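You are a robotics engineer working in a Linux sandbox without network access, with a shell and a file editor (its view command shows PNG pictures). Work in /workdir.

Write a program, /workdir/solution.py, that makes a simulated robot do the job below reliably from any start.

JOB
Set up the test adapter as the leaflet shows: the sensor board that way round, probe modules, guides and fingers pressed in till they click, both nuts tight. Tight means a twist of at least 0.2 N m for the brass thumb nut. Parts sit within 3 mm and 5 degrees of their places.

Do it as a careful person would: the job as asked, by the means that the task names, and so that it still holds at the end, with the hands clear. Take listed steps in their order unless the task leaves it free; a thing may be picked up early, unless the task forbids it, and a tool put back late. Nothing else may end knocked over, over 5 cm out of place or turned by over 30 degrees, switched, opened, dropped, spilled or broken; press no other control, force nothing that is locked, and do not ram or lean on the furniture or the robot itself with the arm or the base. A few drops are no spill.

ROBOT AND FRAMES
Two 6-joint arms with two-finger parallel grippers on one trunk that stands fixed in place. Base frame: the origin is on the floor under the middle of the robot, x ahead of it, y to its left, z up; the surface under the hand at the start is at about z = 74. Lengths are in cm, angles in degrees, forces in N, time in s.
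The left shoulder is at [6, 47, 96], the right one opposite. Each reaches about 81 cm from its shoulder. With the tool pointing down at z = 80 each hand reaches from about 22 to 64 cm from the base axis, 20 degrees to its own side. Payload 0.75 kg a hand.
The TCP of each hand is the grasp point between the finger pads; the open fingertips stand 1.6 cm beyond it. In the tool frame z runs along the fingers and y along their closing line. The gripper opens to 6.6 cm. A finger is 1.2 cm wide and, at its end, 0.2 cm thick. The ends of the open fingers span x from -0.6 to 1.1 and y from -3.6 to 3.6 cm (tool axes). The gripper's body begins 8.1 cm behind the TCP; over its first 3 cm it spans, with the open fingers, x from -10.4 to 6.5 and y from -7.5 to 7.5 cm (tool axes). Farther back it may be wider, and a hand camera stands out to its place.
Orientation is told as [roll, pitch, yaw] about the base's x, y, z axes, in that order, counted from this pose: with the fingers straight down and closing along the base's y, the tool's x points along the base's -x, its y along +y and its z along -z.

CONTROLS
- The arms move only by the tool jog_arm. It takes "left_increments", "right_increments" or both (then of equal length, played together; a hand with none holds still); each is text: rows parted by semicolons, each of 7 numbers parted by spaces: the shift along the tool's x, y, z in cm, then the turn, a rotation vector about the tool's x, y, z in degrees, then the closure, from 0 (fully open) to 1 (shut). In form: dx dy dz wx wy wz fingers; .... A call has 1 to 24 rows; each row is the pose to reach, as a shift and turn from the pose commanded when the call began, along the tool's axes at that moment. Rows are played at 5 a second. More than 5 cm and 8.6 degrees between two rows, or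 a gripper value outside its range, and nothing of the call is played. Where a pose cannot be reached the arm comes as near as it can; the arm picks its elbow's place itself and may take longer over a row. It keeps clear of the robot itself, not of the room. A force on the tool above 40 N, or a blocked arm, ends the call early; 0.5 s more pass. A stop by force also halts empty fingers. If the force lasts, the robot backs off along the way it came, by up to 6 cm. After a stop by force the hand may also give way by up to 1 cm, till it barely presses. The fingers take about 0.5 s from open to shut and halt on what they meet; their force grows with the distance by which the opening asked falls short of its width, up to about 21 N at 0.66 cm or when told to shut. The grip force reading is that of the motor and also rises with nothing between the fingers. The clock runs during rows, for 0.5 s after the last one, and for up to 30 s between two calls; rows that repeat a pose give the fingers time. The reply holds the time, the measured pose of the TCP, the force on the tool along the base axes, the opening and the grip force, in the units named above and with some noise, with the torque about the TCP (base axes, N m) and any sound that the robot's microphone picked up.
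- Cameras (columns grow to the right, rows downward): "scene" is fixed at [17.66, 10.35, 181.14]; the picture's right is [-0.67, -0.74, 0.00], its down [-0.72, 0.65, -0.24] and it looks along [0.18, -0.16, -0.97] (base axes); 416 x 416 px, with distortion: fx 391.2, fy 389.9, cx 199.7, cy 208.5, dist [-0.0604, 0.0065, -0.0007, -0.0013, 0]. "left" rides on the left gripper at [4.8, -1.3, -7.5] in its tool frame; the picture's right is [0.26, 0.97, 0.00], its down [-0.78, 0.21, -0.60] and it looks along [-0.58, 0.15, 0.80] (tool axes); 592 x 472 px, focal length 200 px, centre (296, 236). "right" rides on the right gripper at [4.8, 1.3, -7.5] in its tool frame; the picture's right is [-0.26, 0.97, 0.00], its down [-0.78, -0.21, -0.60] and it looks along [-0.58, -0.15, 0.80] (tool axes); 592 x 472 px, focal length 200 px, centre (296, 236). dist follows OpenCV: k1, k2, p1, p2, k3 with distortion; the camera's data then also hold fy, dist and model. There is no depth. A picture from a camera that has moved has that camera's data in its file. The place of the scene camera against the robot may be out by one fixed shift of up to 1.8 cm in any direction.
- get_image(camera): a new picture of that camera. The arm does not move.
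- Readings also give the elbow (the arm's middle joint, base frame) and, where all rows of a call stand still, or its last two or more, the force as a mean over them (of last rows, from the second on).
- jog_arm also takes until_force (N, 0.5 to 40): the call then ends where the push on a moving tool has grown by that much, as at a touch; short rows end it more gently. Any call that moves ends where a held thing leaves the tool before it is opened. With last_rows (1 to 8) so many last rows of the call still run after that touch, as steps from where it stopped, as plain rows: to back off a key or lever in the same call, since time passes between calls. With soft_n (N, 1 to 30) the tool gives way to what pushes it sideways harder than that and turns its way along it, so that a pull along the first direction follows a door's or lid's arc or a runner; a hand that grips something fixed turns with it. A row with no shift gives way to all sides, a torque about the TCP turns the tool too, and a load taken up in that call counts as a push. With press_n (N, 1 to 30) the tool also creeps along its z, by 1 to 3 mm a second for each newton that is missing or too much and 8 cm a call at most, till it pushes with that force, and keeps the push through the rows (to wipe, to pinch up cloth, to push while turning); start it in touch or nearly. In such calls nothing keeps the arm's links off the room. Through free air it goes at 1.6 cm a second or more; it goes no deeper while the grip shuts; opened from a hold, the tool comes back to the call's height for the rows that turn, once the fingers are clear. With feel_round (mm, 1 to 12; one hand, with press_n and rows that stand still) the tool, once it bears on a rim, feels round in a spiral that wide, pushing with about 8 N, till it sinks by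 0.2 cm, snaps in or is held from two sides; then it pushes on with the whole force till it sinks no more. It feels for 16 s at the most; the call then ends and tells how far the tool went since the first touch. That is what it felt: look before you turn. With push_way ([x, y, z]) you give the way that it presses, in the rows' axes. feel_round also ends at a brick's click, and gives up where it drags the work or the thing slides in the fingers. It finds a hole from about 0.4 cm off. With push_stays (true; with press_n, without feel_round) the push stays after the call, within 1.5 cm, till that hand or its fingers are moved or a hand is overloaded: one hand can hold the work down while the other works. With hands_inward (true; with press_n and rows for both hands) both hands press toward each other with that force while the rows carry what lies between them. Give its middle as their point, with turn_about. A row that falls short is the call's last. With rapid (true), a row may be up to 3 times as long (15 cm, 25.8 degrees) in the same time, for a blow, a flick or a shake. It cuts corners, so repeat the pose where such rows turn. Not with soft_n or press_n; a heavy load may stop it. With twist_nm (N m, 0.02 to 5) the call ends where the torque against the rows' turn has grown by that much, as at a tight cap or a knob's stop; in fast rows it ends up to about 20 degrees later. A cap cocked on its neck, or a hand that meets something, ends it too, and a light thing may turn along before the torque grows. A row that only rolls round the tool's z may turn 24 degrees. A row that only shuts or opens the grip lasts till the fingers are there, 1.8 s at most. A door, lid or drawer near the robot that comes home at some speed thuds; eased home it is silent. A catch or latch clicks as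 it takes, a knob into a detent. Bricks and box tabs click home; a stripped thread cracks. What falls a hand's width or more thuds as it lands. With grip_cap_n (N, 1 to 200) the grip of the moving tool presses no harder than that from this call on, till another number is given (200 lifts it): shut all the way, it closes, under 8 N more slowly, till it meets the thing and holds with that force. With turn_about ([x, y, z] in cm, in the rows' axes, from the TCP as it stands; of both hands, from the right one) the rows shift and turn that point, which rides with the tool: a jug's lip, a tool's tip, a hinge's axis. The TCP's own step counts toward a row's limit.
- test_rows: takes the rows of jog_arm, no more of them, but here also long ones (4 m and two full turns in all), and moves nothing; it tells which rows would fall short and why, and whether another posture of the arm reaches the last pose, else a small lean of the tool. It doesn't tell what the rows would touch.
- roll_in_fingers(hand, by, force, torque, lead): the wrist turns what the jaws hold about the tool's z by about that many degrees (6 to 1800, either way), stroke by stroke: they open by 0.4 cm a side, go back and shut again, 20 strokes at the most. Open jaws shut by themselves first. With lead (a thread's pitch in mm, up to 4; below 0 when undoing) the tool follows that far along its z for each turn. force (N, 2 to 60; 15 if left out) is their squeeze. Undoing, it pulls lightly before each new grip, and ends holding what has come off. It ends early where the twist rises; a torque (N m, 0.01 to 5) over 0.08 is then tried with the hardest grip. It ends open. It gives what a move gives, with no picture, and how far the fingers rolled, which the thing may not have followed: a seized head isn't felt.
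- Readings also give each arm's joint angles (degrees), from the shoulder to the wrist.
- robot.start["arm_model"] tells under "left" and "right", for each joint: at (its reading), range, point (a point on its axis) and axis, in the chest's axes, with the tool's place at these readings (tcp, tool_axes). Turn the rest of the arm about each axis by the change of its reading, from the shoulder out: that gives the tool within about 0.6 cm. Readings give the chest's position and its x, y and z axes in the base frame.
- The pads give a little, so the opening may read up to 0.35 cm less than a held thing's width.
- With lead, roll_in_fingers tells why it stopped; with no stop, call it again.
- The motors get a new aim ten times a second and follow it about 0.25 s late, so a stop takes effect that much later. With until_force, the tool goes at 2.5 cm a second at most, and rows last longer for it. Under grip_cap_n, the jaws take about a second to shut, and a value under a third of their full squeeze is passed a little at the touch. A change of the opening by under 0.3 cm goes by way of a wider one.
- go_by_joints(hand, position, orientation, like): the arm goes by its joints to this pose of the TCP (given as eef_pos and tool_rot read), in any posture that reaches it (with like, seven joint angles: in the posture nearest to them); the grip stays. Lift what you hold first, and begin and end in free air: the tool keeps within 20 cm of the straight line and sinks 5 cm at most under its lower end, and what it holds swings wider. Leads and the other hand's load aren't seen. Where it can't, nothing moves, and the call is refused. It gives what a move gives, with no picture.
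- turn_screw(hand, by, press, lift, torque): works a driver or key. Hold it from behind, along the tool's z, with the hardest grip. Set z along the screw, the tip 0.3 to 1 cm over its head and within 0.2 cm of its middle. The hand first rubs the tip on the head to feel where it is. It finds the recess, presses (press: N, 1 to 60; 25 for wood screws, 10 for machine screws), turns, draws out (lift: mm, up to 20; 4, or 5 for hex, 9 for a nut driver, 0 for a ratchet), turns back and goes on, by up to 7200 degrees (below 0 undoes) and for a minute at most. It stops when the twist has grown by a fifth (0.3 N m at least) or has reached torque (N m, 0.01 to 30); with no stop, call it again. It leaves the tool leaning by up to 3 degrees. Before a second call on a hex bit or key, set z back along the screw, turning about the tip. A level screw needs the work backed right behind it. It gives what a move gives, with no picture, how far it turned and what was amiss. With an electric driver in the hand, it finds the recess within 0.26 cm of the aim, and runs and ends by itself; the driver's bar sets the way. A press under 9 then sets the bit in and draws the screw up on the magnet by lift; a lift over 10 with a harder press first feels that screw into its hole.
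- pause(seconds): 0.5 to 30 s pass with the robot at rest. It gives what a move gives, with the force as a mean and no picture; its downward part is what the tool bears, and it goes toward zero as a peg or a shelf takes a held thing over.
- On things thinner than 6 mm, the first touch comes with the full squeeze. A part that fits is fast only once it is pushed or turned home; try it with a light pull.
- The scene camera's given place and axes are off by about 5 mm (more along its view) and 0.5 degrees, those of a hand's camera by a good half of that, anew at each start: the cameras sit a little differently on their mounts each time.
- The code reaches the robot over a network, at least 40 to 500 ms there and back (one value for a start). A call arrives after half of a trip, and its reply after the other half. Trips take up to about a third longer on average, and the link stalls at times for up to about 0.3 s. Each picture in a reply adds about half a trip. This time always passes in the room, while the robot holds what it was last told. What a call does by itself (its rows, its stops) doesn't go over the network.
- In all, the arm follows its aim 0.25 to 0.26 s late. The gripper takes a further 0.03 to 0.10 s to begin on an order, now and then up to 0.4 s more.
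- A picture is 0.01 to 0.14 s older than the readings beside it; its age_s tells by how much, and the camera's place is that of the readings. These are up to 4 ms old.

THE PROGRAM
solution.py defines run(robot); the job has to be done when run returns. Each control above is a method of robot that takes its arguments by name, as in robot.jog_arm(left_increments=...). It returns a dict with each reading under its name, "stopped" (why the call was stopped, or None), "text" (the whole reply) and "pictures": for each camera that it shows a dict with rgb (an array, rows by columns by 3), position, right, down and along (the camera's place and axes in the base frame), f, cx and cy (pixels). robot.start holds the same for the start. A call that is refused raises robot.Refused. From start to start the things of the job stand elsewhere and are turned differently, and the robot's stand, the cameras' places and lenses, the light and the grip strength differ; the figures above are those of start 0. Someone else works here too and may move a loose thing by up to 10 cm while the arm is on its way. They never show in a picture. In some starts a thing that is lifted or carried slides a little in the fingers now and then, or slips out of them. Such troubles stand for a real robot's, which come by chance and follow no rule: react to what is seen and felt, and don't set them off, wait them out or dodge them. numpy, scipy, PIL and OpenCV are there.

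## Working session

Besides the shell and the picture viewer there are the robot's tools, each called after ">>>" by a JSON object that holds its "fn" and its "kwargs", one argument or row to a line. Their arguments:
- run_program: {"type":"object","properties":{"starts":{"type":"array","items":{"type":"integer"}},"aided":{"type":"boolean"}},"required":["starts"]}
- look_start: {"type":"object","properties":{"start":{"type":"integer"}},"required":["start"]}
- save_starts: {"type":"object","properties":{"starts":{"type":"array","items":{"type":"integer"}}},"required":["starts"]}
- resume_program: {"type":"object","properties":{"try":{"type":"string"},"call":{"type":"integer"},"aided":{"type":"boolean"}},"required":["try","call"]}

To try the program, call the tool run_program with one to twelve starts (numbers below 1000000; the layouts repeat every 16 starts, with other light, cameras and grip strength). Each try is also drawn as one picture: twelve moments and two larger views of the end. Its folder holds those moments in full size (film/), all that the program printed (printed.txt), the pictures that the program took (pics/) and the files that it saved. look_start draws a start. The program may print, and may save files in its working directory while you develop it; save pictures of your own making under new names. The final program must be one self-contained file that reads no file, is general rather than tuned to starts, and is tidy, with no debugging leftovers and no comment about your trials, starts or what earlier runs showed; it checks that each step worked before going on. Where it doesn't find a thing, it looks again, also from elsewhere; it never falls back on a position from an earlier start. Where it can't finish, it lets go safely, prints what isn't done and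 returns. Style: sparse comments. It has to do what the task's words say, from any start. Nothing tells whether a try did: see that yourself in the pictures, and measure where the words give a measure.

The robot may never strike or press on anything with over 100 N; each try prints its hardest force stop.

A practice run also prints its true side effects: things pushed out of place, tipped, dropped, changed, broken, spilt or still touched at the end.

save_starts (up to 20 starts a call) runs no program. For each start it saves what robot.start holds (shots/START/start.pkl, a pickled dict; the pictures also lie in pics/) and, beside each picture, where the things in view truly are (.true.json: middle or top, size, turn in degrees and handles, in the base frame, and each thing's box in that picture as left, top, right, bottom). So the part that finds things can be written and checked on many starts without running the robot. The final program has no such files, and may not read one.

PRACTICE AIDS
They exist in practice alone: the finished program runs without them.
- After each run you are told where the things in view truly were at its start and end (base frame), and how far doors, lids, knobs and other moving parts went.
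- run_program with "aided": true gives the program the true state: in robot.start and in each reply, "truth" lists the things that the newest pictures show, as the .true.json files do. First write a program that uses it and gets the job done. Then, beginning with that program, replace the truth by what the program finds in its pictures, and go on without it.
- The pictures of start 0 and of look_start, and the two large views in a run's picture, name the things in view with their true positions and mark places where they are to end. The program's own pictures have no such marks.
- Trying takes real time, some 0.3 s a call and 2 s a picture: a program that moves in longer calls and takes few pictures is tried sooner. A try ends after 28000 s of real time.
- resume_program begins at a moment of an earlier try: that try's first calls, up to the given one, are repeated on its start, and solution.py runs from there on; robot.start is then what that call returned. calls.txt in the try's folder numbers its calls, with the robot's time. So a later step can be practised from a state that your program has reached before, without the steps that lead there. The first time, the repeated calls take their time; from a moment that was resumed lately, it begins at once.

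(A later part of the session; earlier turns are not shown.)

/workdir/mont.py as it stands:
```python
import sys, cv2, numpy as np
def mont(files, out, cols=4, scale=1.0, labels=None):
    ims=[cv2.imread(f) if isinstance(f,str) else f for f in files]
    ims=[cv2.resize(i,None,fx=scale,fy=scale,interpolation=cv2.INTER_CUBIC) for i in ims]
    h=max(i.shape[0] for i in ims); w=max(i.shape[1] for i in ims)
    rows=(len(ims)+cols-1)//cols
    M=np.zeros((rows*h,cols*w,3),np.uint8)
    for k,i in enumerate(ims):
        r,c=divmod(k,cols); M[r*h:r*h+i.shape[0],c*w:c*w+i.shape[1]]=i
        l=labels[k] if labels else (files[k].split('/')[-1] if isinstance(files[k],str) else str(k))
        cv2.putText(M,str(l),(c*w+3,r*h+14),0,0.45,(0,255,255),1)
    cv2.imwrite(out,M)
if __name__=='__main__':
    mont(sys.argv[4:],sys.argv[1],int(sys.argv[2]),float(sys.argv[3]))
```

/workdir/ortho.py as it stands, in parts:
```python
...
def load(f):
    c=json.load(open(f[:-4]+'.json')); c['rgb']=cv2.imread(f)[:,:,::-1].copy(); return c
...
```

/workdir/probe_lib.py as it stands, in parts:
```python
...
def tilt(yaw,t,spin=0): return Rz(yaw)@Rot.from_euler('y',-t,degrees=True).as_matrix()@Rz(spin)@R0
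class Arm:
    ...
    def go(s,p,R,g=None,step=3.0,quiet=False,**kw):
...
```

View /workdir/v/a.png

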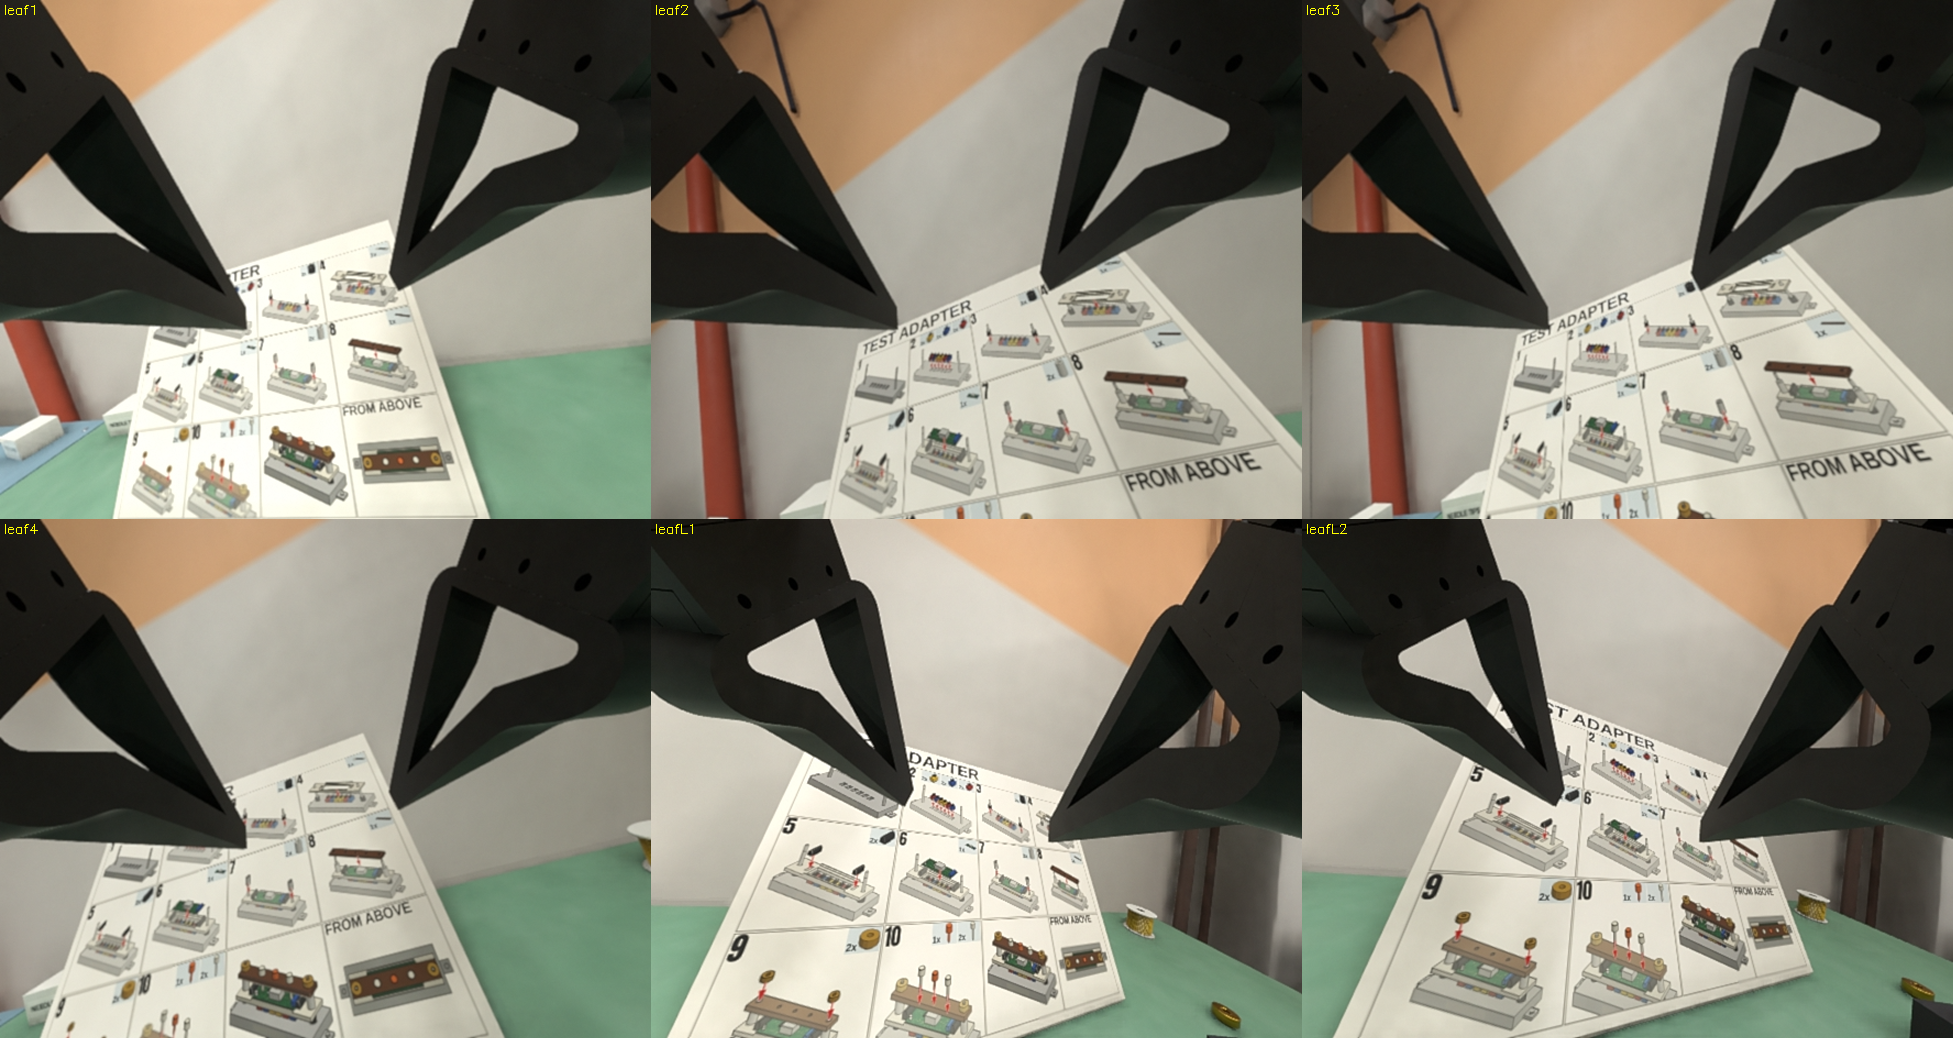

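View /workdir/v/b.png

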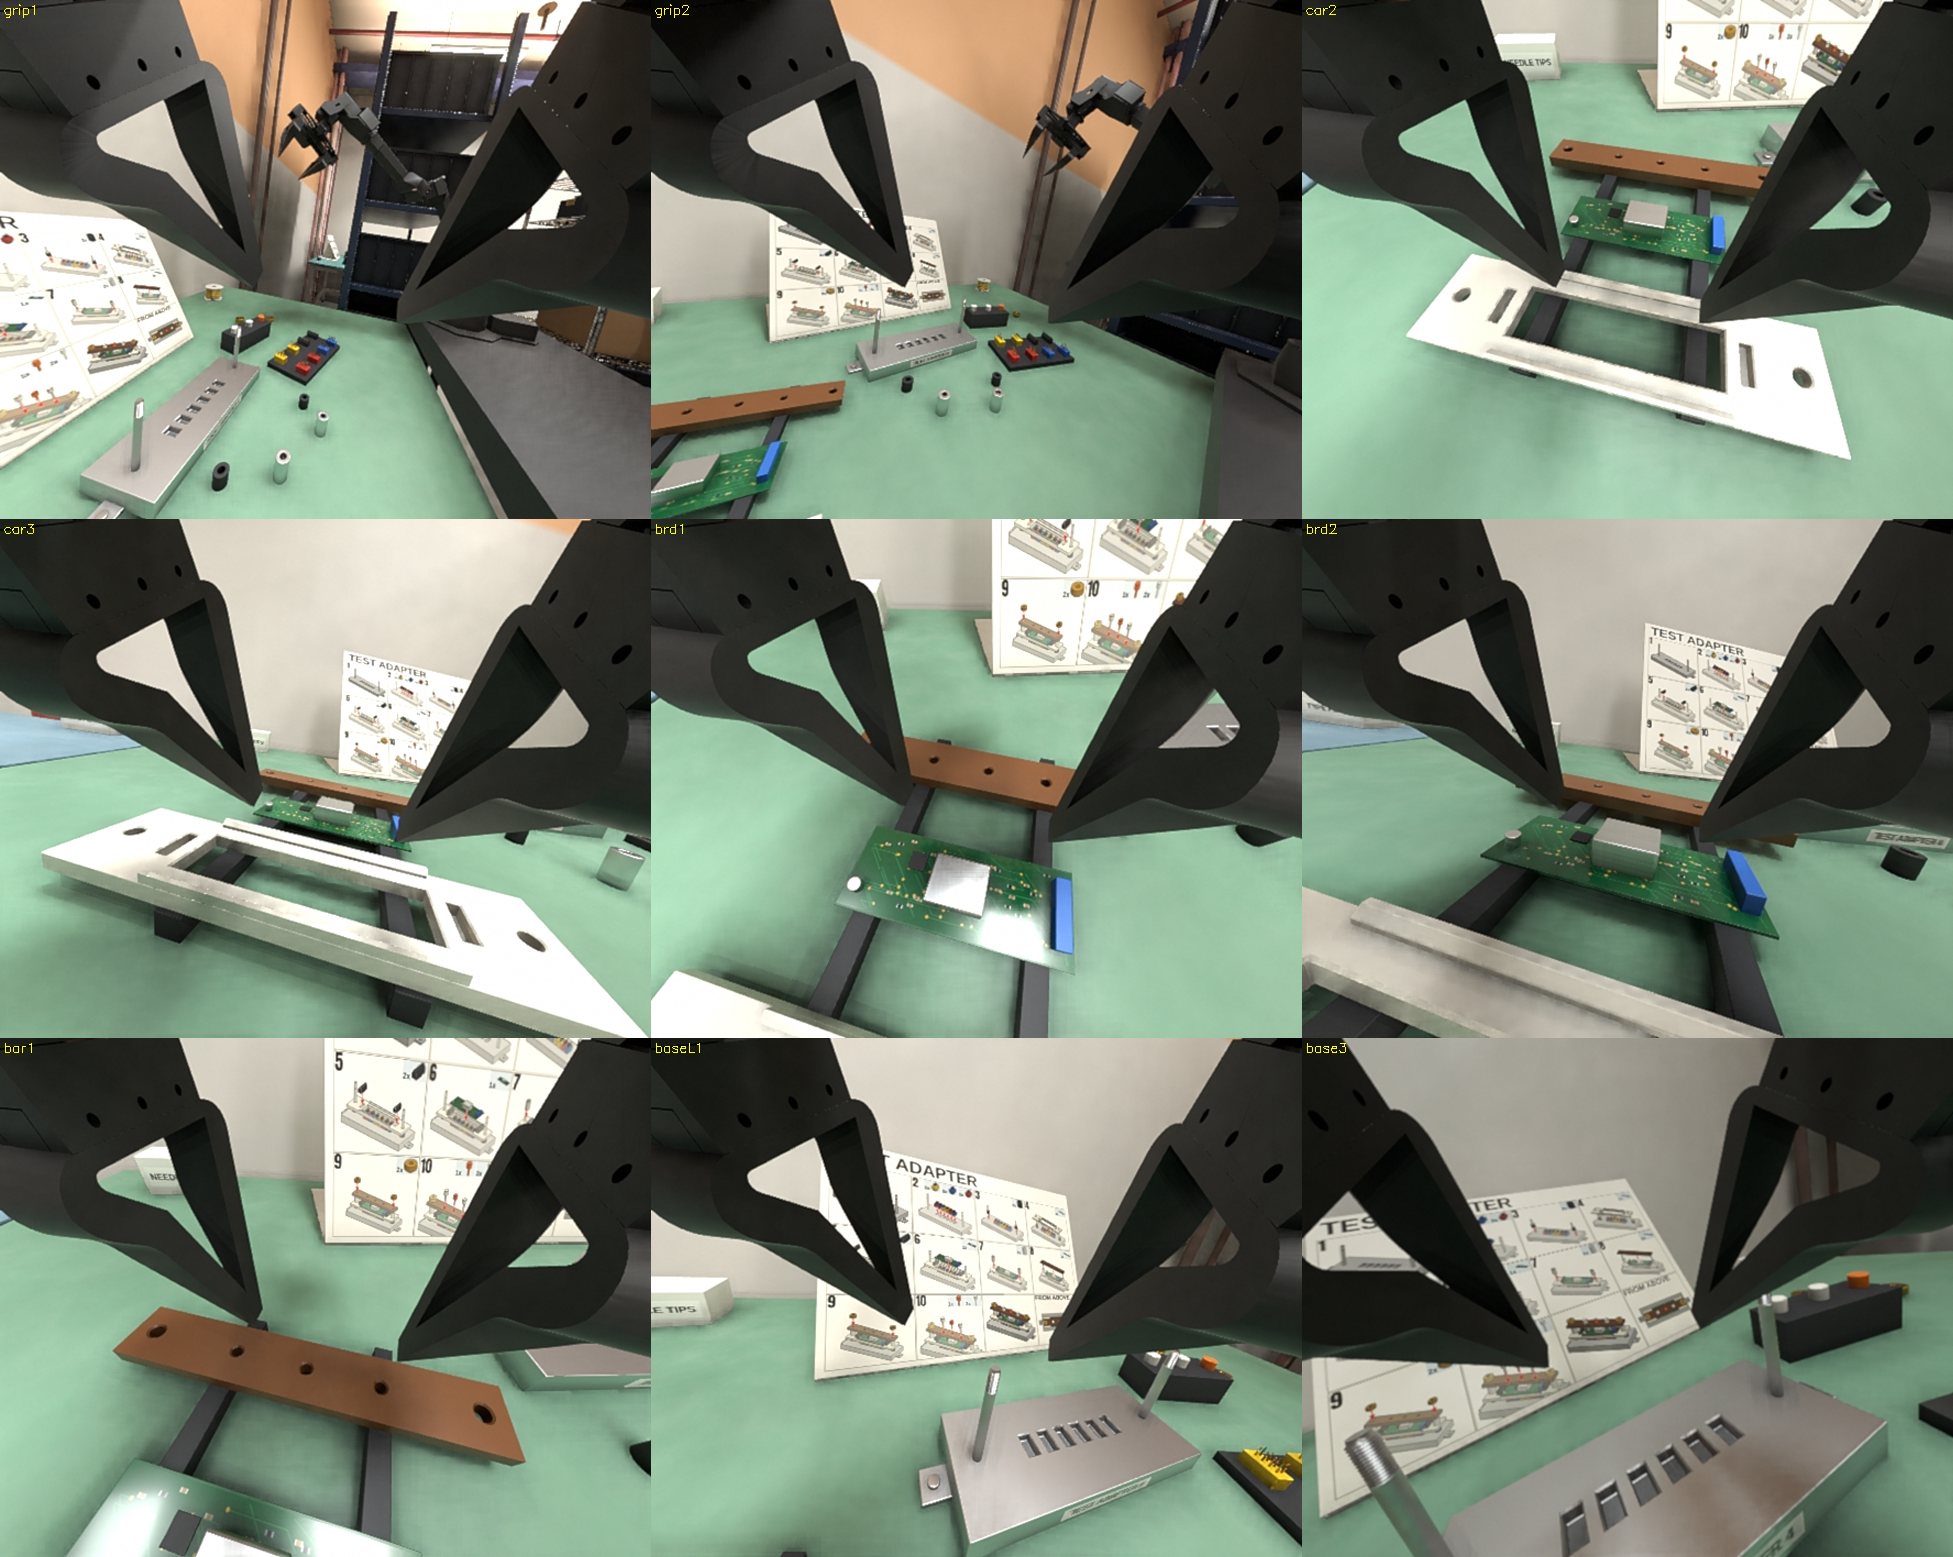

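```bash
cd /workdir
cat > kin.py <<'EOF'
import numpy as np
from scipy.spatial.transform import Rotation as Rot
R0=np.diag([-1.,1,-1])
def rx(a): return Rot.from_euler('x',a,degrees=True).as_matrix()
def ry(a): return Rot.from_euler('y',a,degrees=True).as_matrix()
def rz(a): return Rot.from_euler('z',a,degrees=True).as_matrix()
def rpy(r): return Rot.from_euler('xyz',r,degrees=True).as_matrix()@R0
M=np.diag([1.,-1,1]); TF=ry(-90)@R0
def fk(q,side):
    A=rz(q[0])@ry(q[1]); e=np.array([6,-47,96.])+A@[6,0,30]
    B=A@ry(q[2]-90); w=e+B@[30,0,0]
    R=B@rx(q[3])@ry(q[4])@rx(q[5])@TF
    p=w+20*R[:,2]
    return (M@p,M@R@M) if side=='left' else (p,R)
def ik(p,R,side):
    if side=='left': p,R=M@p,M@R@M
    w=p-20*R[:,2]-[6,-47,96]
    q0=np.degrees(np.arctan2(w[1],w[0])); d=np.linalg.norm(w); a=np.hypot(6,30); b=30
    bend=np.degrees(np.arccos(np.clip((d*d-a*a-b*b)/(2*a*b),-1,1)))
    el=np.degrees(np.arcsin(w[2]/d))+np.degrees(np.arccos(np.clip((d*d+a*a-b*b)/(2*a*d),-1,1)))
    off=np.degrees(np.arctan2(6,30)); q1=90-off-el; q2=bend+off
    B=rz(q0)@ry(q1+q2-90); E=Rot.from_matrix(B.T@R@TF.T).as_euler('XYX',degrees=True)
    return np.array([q0,q1,q2,*E])
EOF
python3 -c "
import pickle,numpy as np
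from kin import *
np.set_printoptions(precision=2,suppress=True,linewidth=150)
L=pickle.load(open('runs/005_start0/log.pkl','rb'))
for n,s,r,p in L[::3]:
    q=np.delete(r[s+'_joint angles'],2)
    P,R=fk(q,s); Rr=rpy(r[s+'_tool_rot'])
    print(n,P-r[s+'_eef_pos'],Rot.from_matrix(R@Rr.T).as_rotvec(degrees=True),ik(np.array(r[s+'_eef_pos']),Rr,s)-q, Rr.T@(p['position']-np.array(r[s+'_eef_pos'])),Rr.T@p['along'])
from mont import mont
import cv2
ims=[]
for i in range(16):
    a=cv2.rotate(cv2.imread(f'shots/{i}/pics/000_left.png'),cv2.ROTATE_180); ims.append(a[10:130,270:450])
mont(ims,'v/a.png',4,2.6)
"
```

```text
leaf1 [ 0.04  0.03 -0.08] [-0.    0.08  0.01] [-0.   -0.18  0.2  -0.03 -0.09 -0.  ] [ 4.86  1.28 -7.45] [-0.58 -0.15  0.8 ]
leaf4 [ 0.07 -0.02 -0.05] [-0.04 -0.03 -0.07] [ 0.02 -0.14  0.14  0.38 -0.02 -0.36] [ 4.88  1.31 -7.47] [-0.58 -0.15  0.8 ]
base3 [ 0.05  0.02 -0.01] [0.02 0.01 0.03] [ 0.03 -0.15  0.27 -0.08 -0.04  0.14] [ 4.85  1.28 -7.48] [-0.58 -0.15  0.8 ]
base6 [ 0.06  0.03 -0.06] [-0.02  0.01  0.13] [ 0.04 -0.16  0.18 -0.1   0.03  0.21] [ 4.85  1.26 -7.45] [-0.58 -0.15  0.8 ]
base9 [ 0.05  0.02 -0.05] [0.02 0.03 0.02] [ 0.03 -0.15  0.17 -0.07 -0.    0.08] [ 4.82  1.24 -7.45] [-0.58 -0.15  0.8 ]
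tray3 [ 0.04 -0.   -0.08] [0.05 0.04 0.02] [ 0.05 -0.02 -0.1  -0.08  0.12 -0.02] [ 4.86  1.21 -7.39] [-0.58 -0.15  0.8 ]
nut1 [ 0.05 -0.05 -0.05] [0.01 0.01 0.03] [ 0.07 -0.14  0.15 -0.06 -0.04  0.11] [ 4.84  1.26 -7.47] [-0.58 -0.15  0.8 ]
car1 [ 0.02 -0.02 -0.04] [-0.02  0.04 -0.04] [ 0.   -0.09  0.08 -0.03 -0.01  0.05] [ 4.82 -1.29 -7.46] [-0.58  0.15  0.8 ]
brd1 [ 0.06  0.01 -0.05] [-0.01  0.01  0.04] [ 0.05 -0.13  0.14 -0.02 -0.01  0.02] [ 4.85 -1.28 -7.43] [-0.58  0.15  0.8 ]
baseL1 [ 0.   -0.05 -0.02] [-0.01  0.05 -0.08] [-0.01 -0.1   0.16 -0.13 -0.08  0.15] [ 4.85 -1.29 -7.48] [-0.58  0.15  0.8 ]
```

View /workdir/v/a.png

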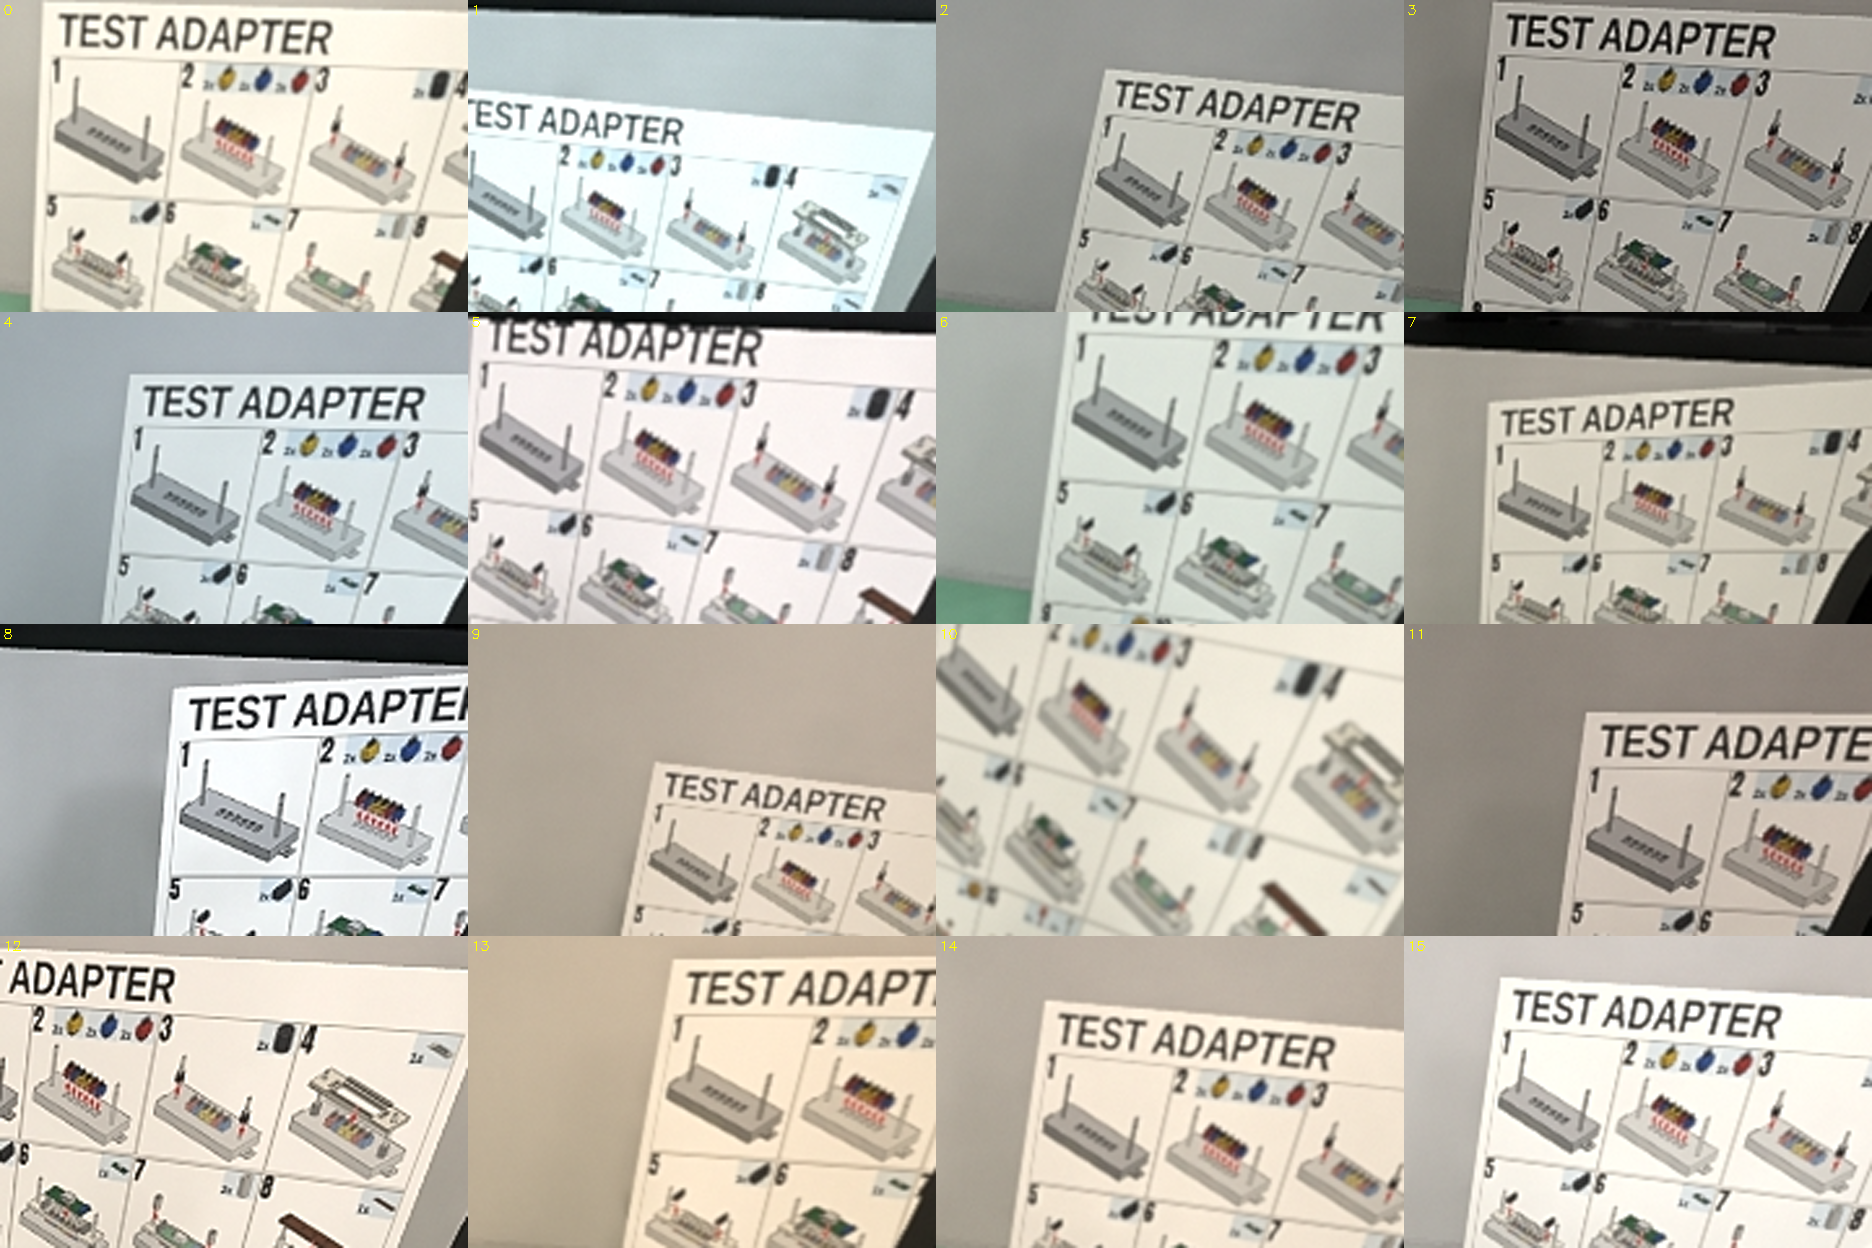

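```bash
cd /workdir; cat probe_lib.py kin.py > solution.py; cat >> solution.py <<'EOF'
S={'left':np.array([6,47,96.]),'right':np.array([6,-47,96.])}
def run(robot):
    L=Arm(robot,'left'); Rr=Arm(robot,'right')
    log=[]; fr=[]
    def mv(A,p,R,**k):
        r=A.go(p,R,quiet=True,**k)
        if 'out of reach' in r['text']:
            print('short',p,[l for l in r['text'].split('\n') if 'reach' in l]); A.p=np.array(r[A.side+'_eef_pos']); A.R=rpy(r[A.side+'_tool_rot'])
        fr.append((A.side,A.p.copy(),A.R.copy(),{k:v for k,v in r.items() if k not in('pictures','truth')}))
        return r
    def shot(A,p,R,name,g=None,cam=None):
        d=np.linalg.norm(np.array(p)-20*R[:,2]-S[A.side])
        if d>59.8: print('skip',name,d); return
        r=mv(A,p,R,g=g); im=robot.get_image(camera=A.side)
        log.append((name,A.side,{k:v for k,v in r.items() if k!='pictures'},im['pictures'][A.side]))
    mv(L,[30,45,100],rpy([0,0,0]))
    mv(Rr,[50,-20,100],tilt(20,30))
    shot(Rr,[55,-8,92],tilt(20,35),'base1')
    shot(Rr,[57,-5,86],tilt(0,45),'base2')
    shot(Rr,[57,-1,81],tilt(0,48),'base3')
    shot(Rr,[57,-7,81],tilt(0,30),'base4',g=0.75)
    rng=np.random.default_rng(0)
    for k in range(25):
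        mv(Rr,np.array([56,-5,84])+rng.normal(size=3)*0.6,tilt(0,42)@Rot.from_rotvec(rng.normal(size=3)*1.5,degrees=True).as_matrix())
    shot(Rr,[57,-10,90],tilt(40,20),'base5',g=0)
    mv(Rr,[52,-14,94],tilt(0,20,90))
    shot(Rr,[56,-6,92],tilt(20,40,90),'base6')
    shot(Rr,[56,-6,92],tilt(20,40,175),'base7')
    shot(Rr,[58,-5,86],tilt(0,45,180),'base8')
    shot(Rr,[58,-5,82],tilt(0,40,180),'base9',g=0.75)
    shot(Rr,[56,-8,82],tilt(0,35,180),'base10',g=1)
    mv(Rr,[54,-8,92],tilt(0,35,180),g=0)
    shot(Rr,[72,-4,98],tilt(30,65,170),'leaf1')
    shot(Rr,[70,-12,88],tilt(30,65,170),'leaf2')
    mv(Rr,[52,-14,94],tilt(0,20,180))
    shot(Rr,[49,-26,85],tilt(-17,30,180),'tray1')
    shot(Rr,[64,-30,85],tilt(0,35,180),'fing0')
    mv(Rr,[48,-26,94],tilt(0,20,90))
    shot(Rr,[50,-26,84],tilt(-17,0),'tray2')
    shot(Rr,[45.5,-23.6,80.5],tilt(-17,45),'tray3')
    shot(Rr,[49,-30,80],tilt(-17,30),'tray4')
    shot(Rr,[46,-31,80],tilt(-17,0,70),'tray5')
    mv(Rr,[55,-30,88],tilt(0,20))
    shot(Rr,[62,-30,83],tilt(0,20),'fing1')
    shot(Rr,[62.5,-40,78],tilt(0,20),'nut1')
    mv(Rr,[50,-30,95],tilt(0,20))
    mv(Rr,[42,-10,95],tilt(0,0))
    mv(L,[35,25,100],tilt(-45,20))
    shot(L,[40,12,94],tilt(-90,45),'grip1')
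    mv(Rr,[42,-10,95],tilt(0,0,90))
    shot(L,[40,12,94],tilt(-90,45),'grip2')
    mv(Rr,[35,-45,100],tilt(0,0))
    mv(L,[40,20,98],tilt(-20,20))
    mv(L,[40,20,98],tilt(-20,20,-90))
    mv(L,[40,20,98],tilt(-20,20,-179))
    shot(L,[39,26,85],tilt(-16,35,-180),'car1')
    shot(L,[47,24,84],tilt(-16,35,-180),'brd1')
    shot(L,[55,21.5,85],tilt(-16,35,-180),'bar1')
    mv(L,[50,10,94],tilt(-20,35,-180))
    shot(L,[58,3,89],tilt(-30,40,-180),'baseL1')
    shot(L,[70,8,95],tilt(-30,62,-175),'leafL1')
    pickle.dump((log,fr),open('log.pkl','wb'))
EOF
```

```text
(no output)
```

>>> {"fn": "run_program", "kwargs": {
  "starts": [0],
  "aided": true
}}

```text
start 0: the program ran to its end; ended at 131 s after 93 calls; force stops 0; side effects: none; picture: runs/006_start0/film.png
truly, at the start (base frame, cm): white board carrier middle [38.7, 26.1, 75.8], turned -106.0 degrees; green sensor board middle [47.1, 23.7, 76.0], turned -106.0 degrees; brown bridge bar middle [54.7, 21.5, 75.7], turned -106.0 degrees; short black sleeve middle [43.7, -11.7, 74.9], turned -129.0 degrees; tall silver sleeve middle [43.5, -0.1, 75.5], turned -101.0 degrees; short black sleeve middle [50.0, 2.5, 74.9], turned -61.0 degrees; tall silver sleeve middle [39.8, -7.6, 75.5], turned -73.0 degrees; red probe module middle [46.1, -18.8, 76.1], turned -107.0 degrees; blue probe module middle [43.3, -28.0, 76.1], turned -107.0 degrees; yellow probe module middle [51.6, -20.5, 76.1], turned -107.0 degrees; yellow probe module middle [50.2, -25.1, 76.1], turned -107.0 degrees; red probe module middle [44.7, -23.4, 76.1], turned -107.0 degrees; blue probe module middle [41.9, -32.6, 76.1], turned -107.0 degrees; black board guide middle [48.9, -29.7, 75.7], turned -107.0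 degrees; brass thumb nut middle [62.6, -40.3, 74.7], turned -94.0 degrees; black board guide middle [47.5, -34.3, 75.7], turned -107.0 degrees
truly, at the end (base frame, cm): white board carrier middle [38.7, 26.1, 75.8], turned -106.0 degrees; green sensor board middle [47.1, 23.7, 76.0], turned -106.0 degrees; brown bridge bar middle [54.7, 21.5, 75.7], turned -106.0 degrees; short black sleeve middle [43.7, -11.7, 74.9], turned -129.0 degrees; tall silver sleeve middle [43.5, -0.1, 75.5], turned -101.0 degrees; short black sleeve middle [50.0, 2.5, 74.9], turned -61.0 degrees; tall silver sleeve middle [39.8, -7.6, 75.5], turned -73.0 degrees; red probe module middle [46.1, -18.8, 76.1], turned -107.0 degrees; blue probe module middle [43.3, -28.0, 76.1], turned -107.0 degrees; yellow probe module middle [51.6, -20.5, 76.1], turned -107.0 degrees; yellow probe module middle [50.2, -25.1, 76.1], turned -107.0 degrees; red probe module middle [44.7, -23.4, 76.1], turned -107.0 degrees; blue probe module middle [41.9, -32.6, 76.1], turned -107.0 degrees; black board guide middle [48.9, -29.7, 75.7], turned -107.0 degrees; brass thumb nut middle [62.6, -40.3, 74.7], turned -94.0 degrees; black board guide middle [47.5, -34.3, 75.7], turned -107.0 degrees
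skip leaf1 61.573426627265526
```

```bash
cd /workdir; python3 -c "
import pickle,numpy as np
from kin import *
np.set_printoptions(precision=2,suppress=True,linewidth=170)
L,F=pickle.load(open('runs/006_start0/log.pkl','rb'))
def jac(q,s):
    p,R=fk(q,s); J=[]
    for j in range(6):
        d=q.copy(); d[j]+=0.01; p2,R2=fk(d,s)
        J.append(np.r_[(p2-p)/100,Rot.from_matrix(R2@R.T).as_rotvec()]/np.radians(0.01))
    return np.array(J).T
last={}
X=[];Y=[]
for k,(s,p,R,r) in enumerate(F):
    qc=ik(p,R,s); q=ik(np.array(r[s+'_eef_pos']),rpy(r[s+'_tool_rot']),s)
    tau=jac(q,s).T@np.r_[r[s+'_mean force'],r[s+'_moment']]
    if 4<k<22: print(k,q-last[s],qc-q,tau)
    X.append(qc-q);Y.append(tau)
    last[s]=q
X=np.array(X);Y=np.array(Y)
for j in range(6):
    a=np.polyfit(Y[:,j],X[:,j],1); print(j,a,np.std(X[:,j]-np.polyval(a,Y[:,j])),np.percentile(X[:,j],[5,25,75,95]))
from mont import mont
import cv2
D={n:p['rgb'][:,:,::-1] for n,s,r,p in L}
k=['base3','base4','base7','base8','base9','base10','leaf2','leafL1','baseL1']
mont([D[n] for n in k],'v/a.png',3,1.1,k)
k=['tray1','tray3','tray4','tray5','fing0','nut1','car1','brd1','bar1']
mont([D[n] for n in k],'v/b.png',3,1.1,k)
"
```

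```text
5 [ -7.64  -6.36   8.23  22.68   2.47 -19.33] [-0.   -2.02  0.97 -0.17 -0.41  0.08] [ 0.97  0.49 -2.22 -0.09 -2.52 -0.03]
6 [  4.85  -4.81   7.94 -17.28  -5.3   16.46] [-0.15 -2.27  1.59 -1.11 -0.87  1.14] [ 1.69  0.52 -2.43 -0.07 -2.43  0.08]
7 [-0.43 -0.03 -0.66  0.11 -2.71 -0.52] [-0.29 -0.5   0.51 -0.39 -0.54  0.2 ] [-0.46  0.34  1.28  0.21  1.11  0.05]
8 [ 1.05 -2.13  7.15 -3.3  -1.04  4.19] [ 0.06 -2.08  1.33 -0.63 -0.82  1.13] [ 1.38  1.17 -2.1  -0.1  -2.09  0.03]
9 [  0.04   3.34 -10.71   2.36   6.96  -3.53] [-0.01 -0.12  0.21 -0.14 -0.19  0.28] [-1.27 -0.02  1.99  0.1   1.88 -0.02]
10 [-1.43 -0.54  4.49  0.43 -5.67 -0.12] [-0.04 -2.12  1.36 -0.32 -0.9   0.59] [ 1.94  1.03 -2.19 -0.12 -2.35 -0.01]
11 [ 0.91 -1.33  1.21  0.44  2.64  0.62] [ 0.13 -1.68  0.71 -0.39 -0.22  0.56] [ 1.33  1.07 -2.19 -0.22 -2.59 -0.07]
12 [ 0.61 -0.08  0.07 -3.24  1.4   4.25] [ 0.15 -1.13 -0.38 -0.23  0.02  0.23] [-0.26  1.91  1.29  0.4   0.13  0.05]
13 [-1.87  0.98 -5.86  8.33  0.26 -7.99] [ 0.01  0.3  -0.59  0.11 -0.13 -0.04] [-1.03  0.38  2.38  0.16  2.11 -0.05]
14 [-0.    0.04  0.59 -1.71 -2.63 -0.12] [ 0.15 -0.16  0.57 -0.99 -0.47  0.67] [ 0.18 -1.58 -1.42 -0.21 -0.46  0.03]
15 [ 2.35 -0.97  5.75 -6.76  0.8   5.25] [-0.11 -1.81  0.76 -0.28 -0.14  0.68] [ 1.49  1.09 -2.16 -0.06 -2.57  0.06]
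16 [-1.96 -2.37  2.07  3.65 -1.73 -3.02] [-0.07 -1.71  0.47  0.51 -0.37 -0.35] [ 1.65  0.83 -2.15 -0.17 -2.15 -0.04]
17 [-0.27  2.03 -5.27  2.63 -1.01 -1.77] [-0.24 -0.16  0.3  -0.16 -0.8   0.25] [-0.89  0.14  2.24  0.14  2.04 -0.06]
18 [-0.08 -1.07  3.75 -2.27 -0.52  2.57] [-0.16 -1.82  0.95 -1.05 -0.62  1.06] [ 1.48  0.68 -2.49 -0.1  -2.31  0.07]
19 [ 1.55  1.52 -3.87 -0.22  2.62 -2.09] [-0.05  0.24 -0.5  -0.07  0.2  -0.06] [-1.54  0.04  2.18  0.23  1.9   0.04]
20 [ 0.6  -0.01  1.23 -2.22  2.72  6.43] [ 0.21 -0.97  0.48 -0.43 -0.03  0.49] [ 0.45  0.32 -1.01 -0.03 -1.21  0.03]
21 [-0.83  0.04 -0.41  3.36 -2.69 -4.02] [-0.04 -0.19 -0.2  -0.34 -0.36  0.33] [-0.5   0.37  1.26  0.11  1.12 -0.  ]
0 [ 0.02 -0.04] 0.16795549871928306 [-0.32 -0.14  0.06  0.2 ]
1 [-0.42 -0.43] 0.7860845990204508 [-2.06 -1.28  0.13  0.53]
2 [-0.2   0.37] 0.4855432219647563 [-0.6  -0.09  0.7   1.39]
3 [4.69 1.49] 15.204876851790827 [-1.11 -0.54 -0.15  0.24]
4 [ 0.03 -0.3 ] 0.4238527865496744 [-0.93 -0.6   0.02  0.43]
5 [103.83   3.57] 27.95826960366133 [-0.3   0.08  0.58  1.14]
```

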